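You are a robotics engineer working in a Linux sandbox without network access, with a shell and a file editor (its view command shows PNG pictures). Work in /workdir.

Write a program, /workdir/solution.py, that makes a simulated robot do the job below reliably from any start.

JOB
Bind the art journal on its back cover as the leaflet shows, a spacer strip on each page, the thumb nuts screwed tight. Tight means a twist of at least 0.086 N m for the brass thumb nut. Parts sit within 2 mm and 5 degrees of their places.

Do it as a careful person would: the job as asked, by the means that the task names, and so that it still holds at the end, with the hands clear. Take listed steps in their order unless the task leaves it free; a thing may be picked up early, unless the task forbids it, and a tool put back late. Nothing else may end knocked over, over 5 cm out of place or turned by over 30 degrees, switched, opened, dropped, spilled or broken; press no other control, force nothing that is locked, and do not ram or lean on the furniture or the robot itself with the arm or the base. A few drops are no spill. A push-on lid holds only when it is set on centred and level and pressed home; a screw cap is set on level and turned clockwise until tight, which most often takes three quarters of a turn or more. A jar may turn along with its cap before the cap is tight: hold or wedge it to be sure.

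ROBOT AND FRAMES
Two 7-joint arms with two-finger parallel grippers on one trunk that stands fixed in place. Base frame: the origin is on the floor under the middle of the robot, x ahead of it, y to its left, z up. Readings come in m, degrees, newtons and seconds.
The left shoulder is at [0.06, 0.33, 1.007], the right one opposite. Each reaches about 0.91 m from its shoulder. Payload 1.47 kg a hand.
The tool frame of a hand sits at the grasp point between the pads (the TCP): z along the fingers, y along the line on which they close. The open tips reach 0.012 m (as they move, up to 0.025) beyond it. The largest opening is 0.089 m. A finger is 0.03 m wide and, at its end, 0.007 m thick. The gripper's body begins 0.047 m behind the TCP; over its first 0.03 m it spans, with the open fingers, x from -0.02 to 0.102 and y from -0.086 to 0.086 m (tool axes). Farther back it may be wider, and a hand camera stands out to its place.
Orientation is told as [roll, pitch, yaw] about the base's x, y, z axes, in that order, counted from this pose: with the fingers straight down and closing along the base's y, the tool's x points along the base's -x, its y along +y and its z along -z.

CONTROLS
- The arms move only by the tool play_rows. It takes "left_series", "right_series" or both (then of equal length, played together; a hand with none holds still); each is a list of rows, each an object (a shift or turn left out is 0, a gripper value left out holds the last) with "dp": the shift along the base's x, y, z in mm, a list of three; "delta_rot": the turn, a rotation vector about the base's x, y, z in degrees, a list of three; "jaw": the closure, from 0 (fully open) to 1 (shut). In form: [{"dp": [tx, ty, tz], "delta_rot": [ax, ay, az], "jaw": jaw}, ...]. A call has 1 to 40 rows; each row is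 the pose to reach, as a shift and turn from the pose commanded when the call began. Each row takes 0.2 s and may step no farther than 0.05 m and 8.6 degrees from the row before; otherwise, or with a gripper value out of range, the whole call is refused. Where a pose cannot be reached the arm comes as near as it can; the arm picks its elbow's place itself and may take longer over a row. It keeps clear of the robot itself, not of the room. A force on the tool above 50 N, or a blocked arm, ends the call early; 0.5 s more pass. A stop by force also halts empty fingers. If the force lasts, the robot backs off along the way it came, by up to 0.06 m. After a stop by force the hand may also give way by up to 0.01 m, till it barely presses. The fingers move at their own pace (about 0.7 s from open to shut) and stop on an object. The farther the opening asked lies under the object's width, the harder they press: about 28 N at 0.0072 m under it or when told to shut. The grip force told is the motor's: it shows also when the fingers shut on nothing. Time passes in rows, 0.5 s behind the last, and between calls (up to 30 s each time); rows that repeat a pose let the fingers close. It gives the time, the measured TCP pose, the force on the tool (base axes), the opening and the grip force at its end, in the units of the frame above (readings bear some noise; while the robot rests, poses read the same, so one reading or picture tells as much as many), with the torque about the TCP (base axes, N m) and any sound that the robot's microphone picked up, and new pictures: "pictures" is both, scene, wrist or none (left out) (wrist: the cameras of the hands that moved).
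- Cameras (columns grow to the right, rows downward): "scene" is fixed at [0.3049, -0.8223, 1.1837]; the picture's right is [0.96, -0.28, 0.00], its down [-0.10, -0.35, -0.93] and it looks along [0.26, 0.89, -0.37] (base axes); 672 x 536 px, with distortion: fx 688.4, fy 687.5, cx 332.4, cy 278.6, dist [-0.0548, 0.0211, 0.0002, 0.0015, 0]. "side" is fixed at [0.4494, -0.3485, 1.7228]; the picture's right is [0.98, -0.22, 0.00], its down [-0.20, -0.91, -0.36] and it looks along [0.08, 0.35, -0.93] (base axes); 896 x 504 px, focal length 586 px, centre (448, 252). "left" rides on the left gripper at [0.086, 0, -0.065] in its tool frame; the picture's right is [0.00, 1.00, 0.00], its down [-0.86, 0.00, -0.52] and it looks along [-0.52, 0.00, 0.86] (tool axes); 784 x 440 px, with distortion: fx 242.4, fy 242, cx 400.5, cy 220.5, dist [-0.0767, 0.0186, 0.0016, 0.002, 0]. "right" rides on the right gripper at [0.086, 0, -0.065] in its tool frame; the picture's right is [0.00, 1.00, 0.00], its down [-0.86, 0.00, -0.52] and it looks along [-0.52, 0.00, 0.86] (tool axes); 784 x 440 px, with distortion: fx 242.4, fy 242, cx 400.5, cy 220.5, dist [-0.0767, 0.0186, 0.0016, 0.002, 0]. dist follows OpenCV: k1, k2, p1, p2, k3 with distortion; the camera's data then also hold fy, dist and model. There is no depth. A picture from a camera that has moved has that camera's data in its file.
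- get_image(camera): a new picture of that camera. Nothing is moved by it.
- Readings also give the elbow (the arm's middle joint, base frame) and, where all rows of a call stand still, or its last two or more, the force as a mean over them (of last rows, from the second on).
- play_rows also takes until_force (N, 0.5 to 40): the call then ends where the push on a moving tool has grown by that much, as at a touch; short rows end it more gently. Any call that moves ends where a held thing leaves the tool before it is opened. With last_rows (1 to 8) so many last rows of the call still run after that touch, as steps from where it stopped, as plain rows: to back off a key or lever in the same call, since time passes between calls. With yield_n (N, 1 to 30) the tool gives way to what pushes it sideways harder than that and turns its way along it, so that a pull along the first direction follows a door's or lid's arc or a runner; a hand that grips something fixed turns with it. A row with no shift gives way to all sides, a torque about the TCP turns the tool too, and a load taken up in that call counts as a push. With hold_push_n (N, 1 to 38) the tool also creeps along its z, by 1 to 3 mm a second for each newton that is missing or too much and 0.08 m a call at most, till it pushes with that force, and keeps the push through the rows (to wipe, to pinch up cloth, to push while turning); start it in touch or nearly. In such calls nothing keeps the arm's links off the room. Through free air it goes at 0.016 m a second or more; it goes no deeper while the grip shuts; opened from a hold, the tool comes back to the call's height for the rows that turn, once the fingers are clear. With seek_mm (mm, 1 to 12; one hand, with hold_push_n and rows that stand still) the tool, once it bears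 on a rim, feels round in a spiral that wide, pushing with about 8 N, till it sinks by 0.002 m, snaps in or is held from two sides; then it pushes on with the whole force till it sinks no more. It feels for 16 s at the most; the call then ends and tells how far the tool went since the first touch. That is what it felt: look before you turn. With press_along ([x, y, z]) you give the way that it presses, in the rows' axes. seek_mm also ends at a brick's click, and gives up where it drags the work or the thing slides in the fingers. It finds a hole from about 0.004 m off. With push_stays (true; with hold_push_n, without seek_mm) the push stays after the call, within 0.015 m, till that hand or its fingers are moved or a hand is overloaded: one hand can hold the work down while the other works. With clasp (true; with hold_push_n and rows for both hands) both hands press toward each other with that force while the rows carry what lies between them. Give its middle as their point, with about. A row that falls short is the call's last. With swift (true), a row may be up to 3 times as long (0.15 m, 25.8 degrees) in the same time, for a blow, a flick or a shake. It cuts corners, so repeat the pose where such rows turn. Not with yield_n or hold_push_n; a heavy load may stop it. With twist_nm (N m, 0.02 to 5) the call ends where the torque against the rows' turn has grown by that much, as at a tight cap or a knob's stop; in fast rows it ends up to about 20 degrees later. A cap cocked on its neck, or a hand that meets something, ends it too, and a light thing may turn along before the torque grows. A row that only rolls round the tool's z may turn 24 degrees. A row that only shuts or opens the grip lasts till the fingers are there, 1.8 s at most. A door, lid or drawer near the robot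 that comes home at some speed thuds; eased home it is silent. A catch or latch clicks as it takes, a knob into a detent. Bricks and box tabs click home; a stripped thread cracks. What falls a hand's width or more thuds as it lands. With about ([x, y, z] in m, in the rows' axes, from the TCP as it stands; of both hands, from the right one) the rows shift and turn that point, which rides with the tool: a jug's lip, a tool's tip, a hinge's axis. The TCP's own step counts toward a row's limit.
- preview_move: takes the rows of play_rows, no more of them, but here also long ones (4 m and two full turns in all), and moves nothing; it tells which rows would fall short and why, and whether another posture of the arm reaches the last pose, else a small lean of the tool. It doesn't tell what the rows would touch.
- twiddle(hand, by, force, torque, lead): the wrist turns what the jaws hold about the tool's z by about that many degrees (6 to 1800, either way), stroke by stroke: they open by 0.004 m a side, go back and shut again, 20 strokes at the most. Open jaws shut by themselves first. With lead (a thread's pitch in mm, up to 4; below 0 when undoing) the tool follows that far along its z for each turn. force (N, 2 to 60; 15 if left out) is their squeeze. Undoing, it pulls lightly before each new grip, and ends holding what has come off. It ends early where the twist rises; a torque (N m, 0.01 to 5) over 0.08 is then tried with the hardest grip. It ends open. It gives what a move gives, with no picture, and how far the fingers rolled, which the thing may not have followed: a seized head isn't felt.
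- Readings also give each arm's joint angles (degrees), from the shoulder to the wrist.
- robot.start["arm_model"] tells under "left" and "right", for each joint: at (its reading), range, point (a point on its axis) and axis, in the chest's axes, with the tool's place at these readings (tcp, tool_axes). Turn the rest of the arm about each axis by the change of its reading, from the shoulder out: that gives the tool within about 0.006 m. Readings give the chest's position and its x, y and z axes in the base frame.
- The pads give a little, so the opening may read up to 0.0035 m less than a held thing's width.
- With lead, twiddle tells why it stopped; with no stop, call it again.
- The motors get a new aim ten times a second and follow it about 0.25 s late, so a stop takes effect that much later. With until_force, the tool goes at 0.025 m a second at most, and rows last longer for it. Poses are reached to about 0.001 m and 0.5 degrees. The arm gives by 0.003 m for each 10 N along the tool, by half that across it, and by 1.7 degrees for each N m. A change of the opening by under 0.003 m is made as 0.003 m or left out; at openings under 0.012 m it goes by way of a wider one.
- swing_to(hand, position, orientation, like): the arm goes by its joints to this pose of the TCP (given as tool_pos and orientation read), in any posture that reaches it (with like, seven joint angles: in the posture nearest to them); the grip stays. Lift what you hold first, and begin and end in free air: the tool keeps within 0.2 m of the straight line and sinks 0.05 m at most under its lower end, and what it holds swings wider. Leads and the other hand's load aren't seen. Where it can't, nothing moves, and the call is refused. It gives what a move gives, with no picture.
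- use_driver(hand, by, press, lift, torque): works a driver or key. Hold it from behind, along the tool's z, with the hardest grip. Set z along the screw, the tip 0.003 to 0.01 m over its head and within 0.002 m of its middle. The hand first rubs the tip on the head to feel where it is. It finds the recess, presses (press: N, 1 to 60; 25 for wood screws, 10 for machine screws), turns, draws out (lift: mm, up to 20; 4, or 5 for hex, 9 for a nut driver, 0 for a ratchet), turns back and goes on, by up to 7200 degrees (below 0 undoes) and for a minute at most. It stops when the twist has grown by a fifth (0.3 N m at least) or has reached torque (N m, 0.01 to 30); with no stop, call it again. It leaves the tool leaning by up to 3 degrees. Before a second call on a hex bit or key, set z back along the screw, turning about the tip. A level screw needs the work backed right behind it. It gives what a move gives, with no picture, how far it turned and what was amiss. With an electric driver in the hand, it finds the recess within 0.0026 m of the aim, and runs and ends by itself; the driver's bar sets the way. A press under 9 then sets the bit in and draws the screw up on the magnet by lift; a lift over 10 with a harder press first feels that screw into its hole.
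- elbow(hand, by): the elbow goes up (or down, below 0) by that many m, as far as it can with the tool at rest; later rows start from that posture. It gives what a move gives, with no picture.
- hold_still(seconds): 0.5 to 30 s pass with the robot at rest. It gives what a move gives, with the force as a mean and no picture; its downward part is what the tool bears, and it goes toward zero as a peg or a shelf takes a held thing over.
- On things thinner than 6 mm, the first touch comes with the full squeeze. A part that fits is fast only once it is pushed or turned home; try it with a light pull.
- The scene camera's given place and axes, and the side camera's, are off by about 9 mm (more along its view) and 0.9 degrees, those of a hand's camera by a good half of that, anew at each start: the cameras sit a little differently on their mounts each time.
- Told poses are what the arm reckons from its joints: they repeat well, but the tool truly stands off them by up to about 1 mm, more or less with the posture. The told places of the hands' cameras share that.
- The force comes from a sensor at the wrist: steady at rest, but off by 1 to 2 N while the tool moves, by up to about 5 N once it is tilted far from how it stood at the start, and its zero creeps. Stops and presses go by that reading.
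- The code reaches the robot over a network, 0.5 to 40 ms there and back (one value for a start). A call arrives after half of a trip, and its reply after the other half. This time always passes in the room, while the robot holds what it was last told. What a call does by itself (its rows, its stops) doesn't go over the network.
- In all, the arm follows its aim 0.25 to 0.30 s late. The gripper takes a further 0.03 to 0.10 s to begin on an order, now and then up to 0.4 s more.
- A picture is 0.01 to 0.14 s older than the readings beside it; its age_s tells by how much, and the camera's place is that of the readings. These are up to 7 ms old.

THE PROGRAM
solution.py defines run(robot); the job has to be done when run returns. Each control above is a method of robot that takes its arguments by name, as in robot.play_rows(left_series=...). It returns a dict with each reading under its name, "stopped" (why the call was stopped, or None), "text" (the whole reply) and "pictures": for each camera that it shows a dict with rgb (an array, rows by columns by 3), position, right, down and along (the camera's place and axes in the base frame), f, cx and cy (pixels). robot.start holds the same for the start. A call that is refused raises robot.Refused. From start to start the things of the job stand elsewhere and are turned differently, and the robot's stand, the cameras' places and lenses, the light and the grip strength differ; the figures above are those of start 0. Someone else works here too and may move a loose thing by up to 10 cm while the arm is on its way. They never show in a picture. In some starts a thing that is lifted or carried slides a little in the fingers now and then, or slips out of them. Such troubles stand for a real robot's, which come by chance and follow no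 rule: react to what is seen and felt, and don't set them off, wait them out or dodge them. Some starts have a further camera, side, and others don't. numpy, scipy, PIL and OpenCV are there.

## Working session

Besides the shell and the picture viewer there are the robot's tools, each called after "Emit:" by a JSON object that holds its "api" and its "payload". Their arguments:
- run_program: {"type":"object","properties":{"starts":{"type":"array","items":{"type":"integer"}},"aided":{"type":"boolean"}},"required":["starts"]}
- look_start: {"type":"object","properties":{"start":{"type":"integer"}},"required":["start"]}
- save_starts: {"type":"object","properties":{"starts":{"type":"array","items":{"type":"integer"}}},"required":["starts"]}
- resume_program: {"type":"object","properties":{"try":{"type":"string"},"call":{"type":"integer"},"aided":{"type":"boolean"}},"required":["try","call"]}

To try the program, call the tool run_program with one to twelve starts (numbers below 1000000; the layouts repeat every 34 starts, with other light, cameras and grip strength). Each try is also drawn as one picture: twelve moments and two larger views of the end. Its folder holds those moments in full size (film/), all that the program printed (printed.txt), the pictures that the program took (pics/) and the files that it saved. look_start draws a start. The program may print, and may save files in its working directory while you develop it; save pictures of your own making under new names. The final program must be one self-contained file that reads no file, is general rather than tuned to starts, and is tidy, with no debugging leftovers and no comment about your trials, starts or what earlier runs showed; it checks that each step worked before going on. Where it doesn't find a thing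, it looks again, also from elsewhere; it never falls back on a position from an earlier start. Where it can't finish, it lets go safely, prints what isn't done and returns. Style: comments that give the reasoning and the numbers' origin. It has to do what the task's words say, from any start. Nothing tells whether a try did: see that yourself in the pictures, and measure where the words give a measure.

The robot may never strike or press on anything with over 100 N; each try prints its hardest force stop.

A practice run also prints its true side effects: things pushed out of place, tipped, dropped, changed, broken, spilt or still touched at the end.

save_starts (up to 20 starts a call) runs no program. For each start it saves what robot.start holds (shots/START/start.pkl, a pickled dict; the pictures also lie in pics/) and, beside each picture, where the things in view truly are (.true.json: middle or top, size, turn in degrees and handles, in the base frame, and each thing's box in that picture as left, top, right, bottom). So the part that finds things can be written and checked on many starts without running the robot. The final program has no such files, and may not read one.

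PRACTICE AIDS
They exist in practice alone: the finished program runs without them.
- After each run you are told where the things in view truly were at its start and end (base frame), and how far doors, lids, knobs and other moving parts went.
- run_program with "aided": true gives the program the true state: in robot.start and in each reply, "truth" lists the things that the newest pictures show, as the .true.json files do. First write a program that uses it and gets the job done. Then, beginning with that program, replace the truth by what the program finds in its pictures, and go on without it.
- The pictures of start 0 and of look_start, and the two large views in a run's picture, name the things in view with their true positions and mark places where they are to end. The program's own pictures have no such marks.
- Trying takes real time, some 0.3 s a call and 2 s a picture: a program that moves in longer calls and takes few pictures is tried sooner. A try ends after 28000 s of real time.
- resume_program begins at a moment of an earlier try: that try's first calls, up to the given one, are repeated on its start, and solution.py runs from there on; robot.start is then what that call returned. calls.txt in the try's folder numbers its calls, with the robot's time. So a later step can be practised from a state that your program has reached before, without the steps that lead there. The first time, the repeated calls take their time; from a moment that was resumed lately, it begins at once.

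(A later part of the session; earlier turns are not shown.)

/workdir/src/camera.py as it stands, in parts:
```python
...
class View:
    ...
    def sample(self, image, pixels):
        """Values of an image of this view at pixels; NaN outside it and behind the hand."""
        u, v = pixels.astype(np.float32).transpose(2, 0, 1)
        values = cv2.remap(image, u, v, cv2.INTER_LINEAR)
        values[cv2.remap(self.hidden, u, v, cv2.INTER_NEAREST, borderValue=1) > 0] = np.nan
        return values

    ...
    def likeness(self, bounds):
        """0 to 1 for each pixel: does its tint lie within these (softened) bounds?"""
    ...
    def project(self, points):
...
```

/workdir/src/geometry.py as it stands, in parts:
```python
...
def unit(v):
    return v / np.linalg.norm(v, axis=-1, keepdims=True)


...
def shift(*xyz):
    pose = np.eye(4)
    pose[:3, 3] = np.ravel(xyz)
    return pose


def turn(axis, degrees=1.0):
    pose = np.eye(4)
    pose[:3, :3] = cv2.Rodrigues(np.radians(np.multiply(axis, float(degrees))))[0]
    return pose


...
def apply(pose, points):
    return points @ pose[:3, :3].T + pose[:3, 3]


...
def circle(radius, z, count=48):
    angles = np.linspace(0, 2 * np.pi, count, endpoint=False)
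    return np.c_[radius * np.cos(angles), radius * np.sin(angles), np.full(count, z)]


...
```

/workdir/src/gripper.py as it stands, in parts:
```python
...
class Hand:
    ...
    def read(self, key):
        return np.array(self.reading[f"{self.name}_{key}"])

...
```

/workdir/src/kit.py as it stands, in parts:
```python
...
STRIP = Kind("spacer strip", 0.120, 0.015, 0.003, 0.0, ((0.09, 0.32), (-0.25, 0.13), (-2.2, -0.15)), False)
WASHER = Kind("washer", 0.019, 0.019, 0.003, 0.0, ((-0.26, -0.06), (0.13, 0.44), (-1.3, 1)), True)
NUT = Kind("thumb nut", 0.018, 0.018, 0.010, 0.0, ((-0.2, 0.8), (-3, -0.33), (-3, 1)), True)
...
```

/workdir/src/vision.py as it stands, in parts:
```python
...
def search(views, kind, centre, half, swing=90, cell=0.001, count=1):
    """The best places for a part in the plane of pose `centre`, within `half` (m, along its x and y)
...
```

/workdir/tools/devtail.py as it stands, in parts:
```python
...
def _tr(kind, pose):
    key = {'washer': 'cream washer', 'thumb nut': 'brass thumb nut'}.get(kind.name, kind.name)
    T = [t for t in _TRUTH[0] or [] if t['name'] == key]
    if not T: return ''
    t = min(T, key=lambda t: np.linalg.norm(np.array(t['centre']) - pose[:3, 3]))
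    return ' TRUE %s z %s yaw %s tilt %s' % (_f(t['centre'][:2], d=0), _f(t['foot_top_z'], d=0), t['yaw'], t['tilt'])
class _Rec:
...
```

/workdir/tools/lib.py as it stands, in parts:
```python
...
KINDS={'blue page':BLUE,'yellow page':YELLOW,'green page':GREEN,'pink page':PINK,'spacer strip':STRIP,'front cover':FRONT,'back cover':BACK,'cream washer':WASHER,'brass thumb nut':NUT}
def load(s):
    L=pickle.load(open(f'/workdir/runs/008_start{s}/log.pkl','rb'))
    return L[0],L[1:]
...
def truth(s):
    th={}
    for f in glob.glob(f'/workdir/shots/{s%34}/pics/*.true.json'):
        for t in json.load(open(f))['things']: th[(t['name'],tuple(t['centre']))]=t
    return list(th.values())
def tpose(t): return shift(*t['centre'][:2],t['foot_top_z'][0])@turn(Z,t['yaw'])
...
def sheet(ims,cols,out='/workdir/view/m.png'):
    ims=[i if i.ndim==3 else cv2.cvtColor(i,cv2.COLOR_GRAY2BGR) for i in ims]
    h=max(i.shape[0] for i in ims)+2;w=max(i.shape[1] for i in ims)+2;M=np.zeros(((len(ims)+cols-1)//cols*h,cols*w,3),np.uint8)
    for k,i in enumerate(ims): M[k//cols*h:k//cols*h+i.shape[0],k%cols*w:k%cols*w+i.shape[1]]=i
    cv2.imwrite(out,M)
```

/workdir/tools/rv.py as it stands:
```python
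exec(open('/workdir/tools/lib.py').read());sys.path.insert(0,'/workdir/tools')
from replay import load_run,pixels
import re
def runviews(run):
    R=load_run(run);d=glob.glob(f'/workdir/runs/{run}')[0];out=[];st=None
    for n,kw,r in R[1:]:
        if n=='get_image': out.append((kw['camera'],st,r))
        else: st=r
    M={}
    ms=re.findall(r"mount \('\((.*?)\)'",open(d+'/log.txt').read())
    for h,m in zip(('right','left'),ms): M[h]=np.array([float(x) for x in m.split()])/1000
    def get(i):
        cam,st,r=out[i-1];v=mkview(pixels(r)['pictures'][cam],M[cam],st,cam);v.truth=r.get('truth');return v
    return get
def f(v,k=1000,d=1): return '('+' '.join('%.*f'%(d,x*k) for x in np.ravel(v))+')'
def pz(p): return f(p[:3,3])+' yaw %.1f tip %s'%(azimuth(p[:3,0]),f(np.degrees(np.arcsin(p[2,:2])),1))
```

```bash
cd /workdir && grep -v "^  #" runs/014_start19/log.txt | cut -c1-170 | head -50; cat runs/014_start19/printed.txt | head -20 | cut -c1-200; ls runs/014_start31 runs/014_start31/pics | head -40; tail -5 runs/014_start31/calls.txt; tail -5 runs/014_start31/log.txt | cut -c1-200
```

```text
    bench (706.0 -78.0 732.7) yaw 0.0 tip (0.0 0.0)
    mount ('(0.8 -0.0 0.7 -0.4 4.7 -8.0)', 367)
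    mount ('(0.4 2.2 6.4 1.4 -3.4 -0.4)', 585)
    fit back cover 12 (697.6 -74.9 757.5) yaw -90.1 tip (0.0 0.0) sup (0.60 0.87 0.47 0.81) b-0.27  TRUE (698 -75) z (757 795) yaw -90.0 tilt 0
    fit blue page 4 (592.1 161.0 757.9) yaw -90.0 tip (-0.0 0.0) sup (0.86 0.87 0.94 0.94) b-0.39  TRUE (592 161) z (757 762) yaw -90.0 tilt 0
    fit spacer strip 4 (621.8 1.5 757.8) yaw -90.1 tip (0.0 0.0) sup (nan 0.91 0.81 0.89) b-0.11  TRUE (622 1) z (757 760) yaw -90.0 tilt 0
    fit spacer strip 4 (621.9 -150.7 757.0) yaw -90.0 tip (-0.0 -0.0) sup (0.77 0.67 nan 1.00) b0.06  TRUE (622 -151) z (757 760) yaw -90.0 tilt 0
    fit spacer strip 4 (577.7 1.6 757.5) yaw -90.0 tip (0.0 0.0) sup (0.89 0.49 0.53 0.99) b-0.45  TRUE (578 1) z (757 760) yaw -90.0 tilt 0
    fit spacer strip 4 (577.8 -151.2 757.7) yaw -90.0 tip (-0.0 0.0) sup (0.83 0.78 0.70 0.96) b-0.73  TRUE (578 -151) z (757 760) yaw -90.0 tilt 0
    fit yellow page 4 (675.7 -310.2 757.8) yaw -90.0 tip (-0.0 -0.0) sup (0.92 0.97 0.75 1.00) b-0.26  TRUE (676 -311) z (757 762) yaw -90.0 tilt 0
    fit green page 4 (759.8 161.1 758.0) yaw -89.8 tip (-0.0 -0.0) sup (0.96 0.95 0.99 0.38) b-0.34  TRUE (760 161) z (757 762) yaw -90.0 tilt 0
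    fit pink page 4 (675.9 161.0 758.4) yaw -89.9 tip (0.0 -0.0) sup (0.86 1.00 0.93 0.98) b-0.31  TRUE (676 161) z (757 762) yaw -90.0 tilt 0
    fit front cover 4 (759.3 -310.2 757.1) yaw -90.0 tip (-0.0 0.0) sup (0.96 0.94 0.98 0.91) b-0.14  TRUE (760 -311) z (757 760) yaw -90.0 tilt 0
    fit washer 4 (592.0 -279.4 757.5) yaw -90.1 tip (0.0 0.0) sup (0.90 0.69 0.80 0.99) b-0.09  TRUE (592 -280) z (757 760) yaw -90.0 tilt 0
    fit thumb nut 4 (755.4 -4.2 750.0) yaw -90.1 tip (0.0 0.0) sup (0.93 0.89 0.94 1.00) b-0.06  TRUE (756 -5) z (749 761) yaw 96.0 tilt 0
    fit thumb nut 4 (763.9 -57.6 749.3) yaw -90.0 tip (0.0 0.0) sup (0.75 0.60 0.96 0.96) b0.05  TRUE (764 -58) z (749 761) yaw 30.0 tilt 0
    fit back cover 24 (nan nan nan) yaw nan tip (nan nan) sup (nan nan nan nan) bnan 
    fit blue page 4 (nan nan nan) yaw nan tip (nan nan) sup (nan nan nan nan) bnan  TRUE (592 161) z (757 762) yaw -90.0 tilt 0
    fit spacer strip 4 (nan nan nan) yaw nan tip (nan nan) sup (nan nan nan nan) bnan  TRUE (578 1) z (757 760) yaw -90.0 tilt 0
    fit spacer strip 4 (nan nan nan) yaw nan tip (nan nan) sup (nan nan nan nan) bnan  TRUE (578 1) z (757 760) yaw -90.0 tilt 0
    fit spacer strip 4 (nan nan nan) yaw nan tip (nan nan) sup (nan nan nan nan) bnan  TRUE (578 1) z (757 760) yaw -90.0 tilt 0
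    fit spacer strip 4 (nan nan nan) yaw nan tip (nan nan) sup (nan nan nan nan) bnan  TRUE (578 1) z (757 760) yaw -90.0 tilt 0
    fit yellow page 4 (nan nan nan) yaw nan tip (nan nan) sup (nan nan nan nan) bnan  TRUE (676 -311) z (757 762) yaw -90.0 tilt 0
    fit green page 4 (nan nan nan) yaw nan tip (nan nan) sup (nan nan nan nan) bnan  TRUE (760 161) z (757 762) yaw -90.0 tilt 0
    fit pink page 4 (nan nan nan) yaw nan tip (nan nan) sup (nan nan nan nan) bnan  TRUE (676 161) z (757 762) yaw -90.0 tilt 0
    fit front cover 4 (nan nan nan) yaw nan tip (nan nan) sup (nan nan nan nan) bnan  TRUE (760 -311) z (757 760) yaw -90.0 tilt 0
    fit washer 4 (nan nan nan) yaw nan tip (nan nan) sup (nan nan nan nan) bnan  TRUE (592 -280) z (757 760) yaw -90.0 tilt 0
    fit washer 4 (nan nan nan) yaw nan tip (nan nan) sup (nan nan nan nan) bnan  TRUE (592 -280) z (757 760) yaw -90.0 tilt 0
    fit back cover 36 (nan nan nan) yaw nan tip (nan nan) sup (nan nan nan nan) bnan  TRUE (698 -75) z (757 795) yaw -90.0 tilt 0
    fit blue page 4 (nan nan nan) yaw nan tip (nan nan) sup (nan nan nan nan) bnan  TRUE (592 161) z (757 762) yaw -90.0 tilt 0
    fit spacer strip 4 (nan nan nan) yaw nan tip (nan nan) sup (nan nan nan nan) bnan  TRUE (578 1) z (757 760) yaw -90.0 tilt 0
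    fit spacer strip 4 (nan nan nan) yaw nan tip (nan nan) sup (nan nan nan nan) bnan  TRUE (578 1) z (757 760) yaw -90.0 tilt 0
    fit spacer strip 4 (nan nan nan) yaw nan tip (nan nan) sup (nan nan nan nan) bnan  TRUE (578 1) z (757 760) yaw -90.0 tilt 0
    fit spacer strip 4 (nan nan nan) yaw nan tip (nan nan) sup (nan nan nan nan) bnan  TRUE (578 1) z (757 760) yaw -90.0 tilt 0
    fit yellow page 4 (nan nan nan) yaw nan tip (nan nan) sup (nan nan nan nan) bnan  TRUE (676 -311) z (757 762) yaw -90.0 tilt 0
    fit green page 4 (nan nan nan) yaw nan tip (nan nan) sup (nan nan nan nan) bnan  TRUE (760 161) z (757 762) yaw -90.0 tilt 0
    fit pink page 4 (nan nan nan) yaw nan tip (nan nan) sup (nan nan nan nan) bnan  TRUE (676 161) z (757 762) yaw -90.0 tilt 0
    fit front cover 4 (nan nan nan) yaw nan tip (nan nan) sup (nan nan nan nan) bnan  TRUE (760 -311) z (757 760) yaw -90.0 tilt 0
    fit washer 4 (nan nan nan) yaw nan tip (nan nan) sup (nan nan nan nan) bnan  TRUE (592 -280) z (757 760) yaw -90.0 tilt 0
    fit washer 4 (nan nan nan) yaw nan tip (nan nan) sup (nan nan nan nan) bnan  TRUE (592 -280) z (757 760) yaw -90.0 tilt 0
!! SETBACK not all of the kit was found
Traceback (most recent call last):
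  File "solution.py", line 1495, in run
    try: _run(_Rec(robot))
         ~~~~^^^^^^^^^^^^^
  File "solution.py", line 1508, in _run
    job=_JOB[0]
        ~~~~^^^
IndexError: list index out of range

solution.py:19: RuntimeWarning: invalid value encountered in divide
  return v / np.linalg.norm(v, axis=-1, keepdims=True)
solution.py:507: RuntimeWarning: invalid value encountered in divide
  ahead += [(b - a) / length * 1e-4] * steps
Not done, since not all of the kit was found. Still to be put on: blue page, spacer strip, yellow page, spacer strip, green page, spacer strip, pink page, spacer strip, front cover, washer, washer, th
Traceback (most recent call last):
  File "solution.py", line 1495, in run
    try: _run(_Rec(robot))
         ~~~~^^^^^^^^^^^^^
  File "solution.py", line 1508, in _run
    job=_JOB[0]
        ~~~~^^^
IndexError: list index out of range

runs/014_start31:
calls.txt
film
film.png
log.txt
pics
printed.txt
solution.py

runs/014_start31/pics:
000_left.json
000_left.png
000_right.json
000_right.png
000_scene.json
000_scene.png
000_side.json
000_side.png
006_right.json
006_right.png
009_right.json
009_right.png
013_right.json
013_right.png
016_right.json
016_right.png
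020_right.json
020_right.png
024_right.json
024_right.png
029_left.json
029_left.png
033_left.json
033_left.png
036_left.json
036_left.png
040_left.json
040_left.png
043_left.json
043_left.png
56 85.4 s hold_still
57 85.4 s get_image
58 87.5 s play_rows
59 93.2 s play_rows
60 94.4 s play_rows
    held vs grip (-0.4 0.3 -0.1) yaw 0.0 tip (-0.2 0.7) seat (648.7 -126.5 760.0) yaw -90.0 tip (0.0 0.0)
  #58 t88 r n3  (648.3 -126.1 815.1) F(-0.1 0.2 0.0) Tz0.01 w54.8  
  #59 t93 r n26 until=3 (648.9 -125.9 782.1) F(0.2 0.0 0.8) Tz0.00 w54.8 STOP stopped in row 26 (right hand): the force on the tool changed by as much as 
    left 5.3
  #60 t94 r n2  (648.8 -125.9 782.1) F(-0.1 0.0 0.3) Tz0.00 w66.7  
```

```bash
cd /workdir && cat > /tmp/a.py <<'E'
exec(open('tools/rv.py').read())
import glob,cv2
def survey_views(run):
    d=f'/workdir/runs/{run}'
    if os.path.exists(d+'/rec.pkl'):
        g=runviews(run);return [g(i) for i in range(1,13)]
for s in (19,5,6,8,11,17,22,23):
    V=survey_views(f'014_start{s}')
    T=truth(s);B=[t for t in T if t['name']=='back cover'][0];bench=shift(*B['centre'][:2],.757)
    hits=search(V,WASHER,bench@turn(Z,-90),(.42,.25),cell=.002,count=6)
    print(s,' '.join('%.2f%s'%(a,f((p[:3,3]-bench[:3,3])[:2],d=0)) for a,p in hits))
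    if s==19:
        ims=[]
        for v in V[:6]:
            c=v.project(apply(bench,np.array([[-.106,-.235,0]])))[0].round().astype(int)
            sl=np.s_[max(c[1]-80,0):c[1]+80,max(c[0]-100,0):c[0]+100]
            ims+=[v.rgb[sl][:,:,::-1],(255*v.likeness(WASHER.tint)[sl]).astype(np.uint8)]
            for y in(-.205,-.265):
                print(np.round(np.nanmedian(v.sample(v.tint,v.project(apply(bench,circle(.006,.003)+(-.106,y,0)))[None])[0],axis=0),2),np.round(np.nanmedian(v.sample(v.tint,v.project(apply(bench,circle(.016,0)+(-.106,y,0)))[None])[0],axis=0),2),end=' | ')
            print()
        sheet(ims,6)
E
python3 /tmp/a.py 2>&1 | grep -v Warn
```

```text
19 0.80(-34 270) 0.77(-34 -202) 0.76(-106 -204) 0.61(52 270) 0.60(-120 248) 0.52(-116 282)
[-0.17  0.25  0.28] [ 0.03 -0.03 -0.14] | [-0.18  0.26  0.3 ] [ 0.02 -0.02 -0.06] | 
[-0.14  0.23  0.28] [ 0.01  0.   -0.15] | [-0.13  0.2   0.23] [ 0.02 -0.02 -0.19] | 
[-0.13  0.2   0.21] [ 0.04 -0.05 -0.25] | [-0.15  0.22  0.3 ] [ 0.03 -0.02 -0.16] | 
[-0.12  0.2   0.18] [ 0.04 -0.04 -0.25] | [-0.09  0.18  0.01] [ 0.05 -0.04 -0.33] | 
[-0.13  0.21  0.18] [ 0.04 -0.02 -0.26] | [-0.13  0.21  0.17] [ 0.04 -0.04 -0.32] | 
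[-0.23  0.39  0.21] [-0.06  0.1  -0.25] | [-0.24  0.4   0.29] [-0.1   0.18 -0.12] | 
Traceback (most recent call last):
  File "/tmp/a.py", line 9, in <module>
    T=truth(s);B=[t for t in T if t['name']=='back cover'][0];bench=shift(*B['centre'][:2],.757)
                 ~~~~~~~~~~~~~~~~~~~~~~~~~~~~~~~~~~~~~~~~~^^^
IndexError: list index out of range
```

View /workdir/view/m.png

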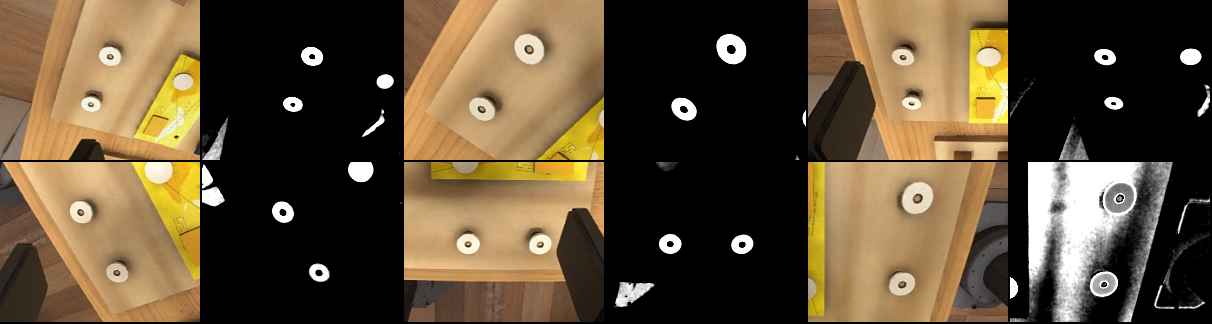

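```bash
cd /workdir && cat > /tmp/a.py <<'E'
exec(open('tools/rv.py').read())
for s in (19,22,8,11):
    g=runviews(f'014_start{s}');print(s)
    T=g(1).truth;B=[t for t in T if t['name']=='back cover'][0];bench=shift(*B['centre'][:2],.757)
    for i in list(range(1,13))+([] if s==19 else [14,15,16,17,19,20,21]):
        v=g(i);red,green,blue=np.log(v.colour+4).transpose(2,0,1);raw=np.dstack([red-green,blue-green,green]).astype(np.float32)
        pts=apply(bench,np.array([(x,y,-.008) for x in np.linspace(-.13,.09,30) for y in np.linspace(-.3,.3,80)]))
        S=v.sample(raw,v.project(pts)[None])[0];S=S[~np.isnan(S[:,0])]
        m=np.median(S,axis=0);A=S[np.hypot(*(S[:,:2]-m[:2]).T)<.1];geo=np.median(A[A[:,2]>=np.percentile(A[:,2],70)],axis=0)
        print(' ',i,v.cam[0],'est',np.round((raw-v.tint)[0,0],2),'geo',np.round(geo,2),'mean',np.round(np.log(v.rgb.reshape(-1,3).mean(0)),2))
E
python3 /tmp/a.py 2>&1 | grep -v Warn
```

```text
19
  1 r est [ 0.18 -0.32  5.21] geo [ 0.18 -0.32  5.22] mean [5.01 4.85 4.64]
  2 r est [ 0.19 -0.33  5.17] geo [ 0.19 -0.34  5.13] mean [4.99 4.8  4.51]
  3 r est [ 0.19 -0.34  5.21] geo [ 0.19 -0.34  5.18] mean [4.88 4.68 4.41]
  4 r est [ 0.18 -0.32  5.29] geo [ 0.18 -0.32  5.28] mean [4.97 4.75 4.41]
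  5 r est [ 0.17 -0.31  5.34] geo [ 0.18 -0.32  5.3 ] mean [5.11 4.9  4.56]
  6 r est [ 0.29 -0.52  5.14] geo [ 0.19 -0.33  5.15] mean [4.92 4.71 4.39]
  7 l est [ 0.17 -0.31  5.1 ] geo [ 0.17 -0.32  5.1 ] mean [4.85 4.68 4.49]
  8 l est [ 0.17 -0.31  5.16] geo [ 0.17 -0.31  5.15] mean [4.86 4.68 4.48]
  9 l est [ 0.18 -0.31  5.07] geo [ 0.19 -0.32  5.04] mean [4.7  4.51 4.29]
  10 l est [ 0.17 -0.3   5.23] geo [ 0.17 -0.3   5.22] mean [4.81 4.62 4.38]
  11 l est [ 0.17 -0.31  5.22] geo [ 0.17 -0.31  5.2 ] mean [4.87 4.67 4.41]
  12 l est [ 0.18 -0.32  5.11] geo [ 0.17 -0.31  5.18] mean [4.71 4.53 4.31]
22
  1 r est [ 0.21 -0.34  5.28] geo [ 0.21 -0.34  5.3 ] mean [5.14 4.95 4.73]
  2 r est [ 0.22 -0.34  5.24] geo [ 0.22 -0.34  5.22] mean [5.11 4.89 4.63]
  3 r est [ 0.23 -0.35  5.29] geo [ 0.22 -0.35  5.3 ] mean [5.04 4.84 4.59]
  4 r est [ 0.2  -0.35  5.36] geo [ 0.21 -0.35  5.34] mean [5.07 4.83 4.49]
  5 r est [ 0.13 -0.33  5.42] geo [ 0.18 -0.34  5.37] mean [5.2  4.98 4.65]
  6 r est [ 0.22 -0.35  5.28] geo [ 0.22 -0.35  5.28] mean [5.06 4.85 4.56]
  7 l est [ 0.19 -0.33  5.3 ] geo [ 0.18 -0.34  5.32] mean [5.07 4.89 4.68]
  8 l est [ 0.18 -0.33  5.28] geo [ 0.18 -0.34  5.28] mean [4.97 4.77 4.53]
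  9 l est [ 0.19 -0.34  5.22] geo [ 0.19 -0.34  5.21] mean [4.9  4.7  4.44]
  10 l est [ 0.17 -0.32  5.33] geo [ 0.17 -0.32  5.33] mean [4.97 4.77 4.52]
  11 l est [ 0.17 -0.33  5.37] geo [ 0.17 -0.32  5.37] mean [5.07 4.86 4.57]
  12 l est [ 0.2  -0.34  5.26] geo [ 0.18 -0.33  5.35] mean [4.91 4.7  4.44]
  14 l est [ 0.18 -0.33  5.32] geo [ 0.18 -0.33  5.32] mean [4.98 4.76 4.48]
  15 l est [ 0.17 -0.33  5.38] geo [ 0.18 -0.33  5.37] mean [5.06 4.84 4.57]
  16 l est [ 0.19 -0.33  5.29] geo [ 0.19 -0.34  5.27] mean [4.98 4.83 4.63]
  17 l est [ 0.19 -0.33  5.29] geo [ 0.21 -0.35  5.24] mean [5.01 4.84 4.61]
  19 l est [ 0.18 -0.34  5.29] geo [ 0.19 -0.35  5.29] mean [4.92 4.74 4.52]
  20 l est [ 0.18 -0.34  5.36] geo [ 0.19 -0.35  5.35] mean [4.97 4.78 4.57]
  21 l est [ 0.19 -0.34  5.19] geo [ 0.21 -0.36  5.15] mean [4.94 4.77 4.53]
8
  1 r est [ 0.25 -0.43  5.02] geo [ 0.25 -0.43  5.03] mean [4.93 4.7  4.4 ]
  2 r est [ 0.25 -0.44  4.83] geo [ 0.25 -0.45  4.78] mean [4.72 4.46 4.1 ]
  3 r est [ 0.25 -0.44  4.78] geo [ 0.25 -0.44  4.77] mean [4.5  4.24 3.89]
  4 r est [ 0.25 -0.43  4.94] geo [ 0.25 -0.43  4.91] mean [4.68 4.38 3.95]
  5 r est [ 0.24 -0.43  4.96] geo [ 0.25 -0.43  4.96] mean [4.83 4.55 4.13]
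  6 r est [ 0.25 -0.45  4.88] geo [ 0.25 -0.44  4.91] mean [4.72 4.44 4.06]
  7 l est [ 0.22 -0.43  5.04] geo [ 0.22 -0.43  5.05] mean [4.87 4.66 4.38]
  8 l est [ 0.22 -0.43  5.12] geo [ 0.22 -0.43  5.12] mean [4.89 4.67 4.35]
  9 l est [ 0.22 -0.43  5.03] geo [ 0.22 -0.44  5.02] mean [4.76 4.53 4.19]
  10 l est [ 0.22 -0.42  5.05] geo [ 0.22 -0.41  5.05] mean [4.74 4.5  4.15]
  11 l est [ 0.21 -0.42  5.12] geo [ 0.22 -0.42  5.12] mean [4.83 4.58 4.2 ]
  12 l est [ 0.22 -0.43  5.07] geo [ 0.22 -0.43  5.12] mean [4.75 4.52 4.18]
  14 l est [ 0.22 -0.43  5.11] geo [ 0.22 -0.43  5.1 ] mean [4.85 4.59 4.23]
  15 l est [ 0.22 -0.43  5.02] geo [ 0.22 -0.43  5.02] mean [4.77 4.52 4.16]
  16 l est [ 0.22 -0.42  5.05] geo [ 0.22 -0.43  5.03] mean [4.76 4.57 4.31]
  17 l est [ 0.22 -0.43  4.95] geo [ 0.23 -0.45  4.9 ] mean [4.7  4.49 4.18]
  19 l est [ 0.22 -0.43  5.08] geo [ 0.22 -0.44  5.08] mean [4.76 4.55 4.24]
  20 l est [ 0.22 -0.43  5.08] geo [ 0.22 -0.44  5.08] mean [4.73 4.52 4.22]
  21 l est [ 0.22 -0.42  5.09] geo [ 0.22 -0.43  5.05] mean [4.84 4.64 4.32]
11
  1 r est [ 0.21 -0.4   5.2 ] geo [ 0.2  -0.4   5.21] mean [5.05 4.85 4.57]
  2 r est [ 0.22 -0.42  5.08] geo [ 0.22 -0.42  5.04] mean [4.94 4.72 4.38]
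  3 r est [ 0.22 -0.42  5.07] geo [ 0.22 -0.41  5.06] mean [4.76 4.54 4.19]
  4 r est [ 0.21 -0.41  5.14] geo [ 0.21 -0.4   5.11] mean [4.84 4.58 4.15]
  5 r est [ 0.21 -0.4   5.1 ] geo [ 0.22 -0.41  5.08] mean [4.93 4.69 4.27]
  6 r est [ 0.22 -0.41  5.17] geo [ 0.22 -0.41  5.2 ] mean [4.96 4.72 4.34]
  7 l est [ 0.2  -0.37  5.15] geo [ 0.2  -0.37  5.16] mean [4.85 4.65 4.42]
  8 l est [ 0.2  -0.37  5.14] geo [ 0.2  -0.37  5.14] mean [4.8  4.59 4.32]
  9 l est [ 0.2  -0.37  5.15] geo [ 0.21 -0.37  5.12] mean [4.77 4.55 4.28]
  10 l est [ 0.2  -0.35  5.17] geo [ 0.2  -0.35  5.16] mean [4.74 4.52 4.22]
  11 l est [ 0.19 -0.35  5.15] geo [ 0.2  -0.36  5.14] mean [4.77 4.54 4.22]
  12 l est [ 0.2  -0.37  5.08] geo [ 0.2  -0.36  5.15] mean [4.67 4.46 4.17]
  14 l est [ 0.2  -0.36  5.11] geo [ 0.2  -0.36  5.11] mean [4.74 4.51 4.22]
  15 l est [ 0.2  -0.36  5.15] geo [ 0.2  -0.36  5.15] mean [4.81 4.59 4.3 ]
  16 l est [ 0.18 -0.35  5.23] geo [ 0.19 -0.35  5.22] mean [4.83 4.67 4.47]
  17 l est [ 0.19 -0.35  5.15] geo [ 0.2  -0.36  5.1 ] mean [4.77 4.59 4.35]
  19 l est [ 0.19 -0.36  5.25] geo [ 0.2  -0.36  5.25] mean [4.88 4.67 4.39]
  20 l est [ 0.2  -0.37  5.05] geo [ 0.2  -0.37  5.04] mean [4.71 4.48 4.18]
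  21 l est [ 0.19 -0.35  5.19] geo [ 0.19 -0.35  5.19] mean [4.88 4.69 4.44]
```

```bash
cd /workdir
cat > tools/tints.py <<'E'
exec(open('/workdir/tools/rv.py').read())
D={}
rs=np.random.default_rng(0)
for d in sorted(glob.glob('/workdir/runs/01[124]_*')):
    if not os.path.exists(d+'/rec.pkl'): continue
    run=os.path.basename(d)
    try: g=runviews(run);V=[g(i) for i in range(1,13)]
    except Exception as e: print(run,e);continue
    def raw(v):
        red,green,blue=np.log(v.colour+4).transpose(2,0,1);return np.dstack([red-green,blue-green,green]).astype(np.float32)
    ref={c:np.median([(raw(v)-v.tint)[0,0] for v in V if v.cam==c],axis=0) for c in('left','right')}
    i=0
    while True:
        i+=1
        try: v=g(i)
        except IndexError: break
        if not v.truth: continue
        R=raw(v)-ref[v.cam].astype(np.float32);T=v.truth
        def put(k,pts):
            S=v.sample(R,v.project(pts)[None])[0];S=S[~np.isnan(S[:,0])];D.setdefault(k,[]).append(np.c_[S,np.full(len(S),int(run.split('start')[1]))])
        B=[t for t in T if t['name']=='back cover']
        for t in T:
            k=KINDS.get(t['name'])
            if not k or t['tilt']%180 or t['foot_top_z'][0]>.7585 or np.linalg.norm(v.origin[:2]-t['centre'][:2])>.2: continue
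            P=tpose(t)
            if k is STRIP:
                put('strip',apply(P,np.array([(x,0,.003) for x in(-.052,-.03,-.015,0,.015,.03,.052)])))
                put('board',apply(P,np.array([(x,y,-.008) for x in(-.03,0,.03) for y in(-.022,.022)])))
            elif k is WASHER:
                put('washer',apply(P,circle(.0063,.003,8)));put('board',apply(P,circle(.02,-.008,6)))
            elif k is NUT: put('nut',apply(P,circle(.005,.01,6)))
pickle.dump({k:np.vstack(v) for k,v in D.items()},open('/workdir/view/tints.pkl','wb'))
E
time python3 tools/tints.py 2>&1 | grep -v Warn; cat > /tmp/b.py <<'E'
import pickle,numpy as np,cv2
D=pickle.load(open('/workdir/view/tints.pkl','rb'))
col={'board':(160,160,160),'strip':(0,0,255),'washer':(255,120,0),'nut':(0,200,200)}
ims=[]
for ch,lo,hi in((0,-.35,.45),(1,-.7,.5)):
    im=np.full((500,600,3),255,np.uint8)
    for k in('board','strip','washer'):
        S=D[k];x=((S[:,2]+2.2)/2.9*600).astype(int);y=((hi-S[:,ch])/(hi-lo)*500).astype(int);ok=(x>=0)&(x<600)&(y>=0)&(y<500);im[y[ok],x[ok]]=col[k]
    for g in(-2,-1,0): cv2.line(im,(int((g+2.2)/2.9*600),0),(int((g+2.2)/2.9*600),500),(0,0,0))
    for v in np.arange(-.6,.5,.1): y=int((hi-v)/(hi-lo)*500);cv2.putText(im,'%.1f'%v,(0,y),0,.4,(0,0,0));cv2.line(im,(30,y),(40,y),(0,0,0))
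    ims.append(im)
cv2.imwrite('/workdir/view/m.png',np.hstack(ims));print({k:len(v) for k,v in D.items()},np.unique(D['board'][:,3]))
E
python3 /tmp/b.py
```

```text
011_start13 'left'
011_start14 'left'
011_start2 'left'
011_start3 'left'
011_start39 'left'
011_start4 'left'
011_start48 'left'
011_start5 'left'
011_start6 'left'
011_start7 'left'
{'strip': 6538, 'board': 7845, 'washer': 2593, 'nut': 4664} [ 0.  1.  5.  6.  8. 11. 17. 19. 22. 23.]
real	0m21.988s
user	0m20.787s
sys	0m1.049s
```

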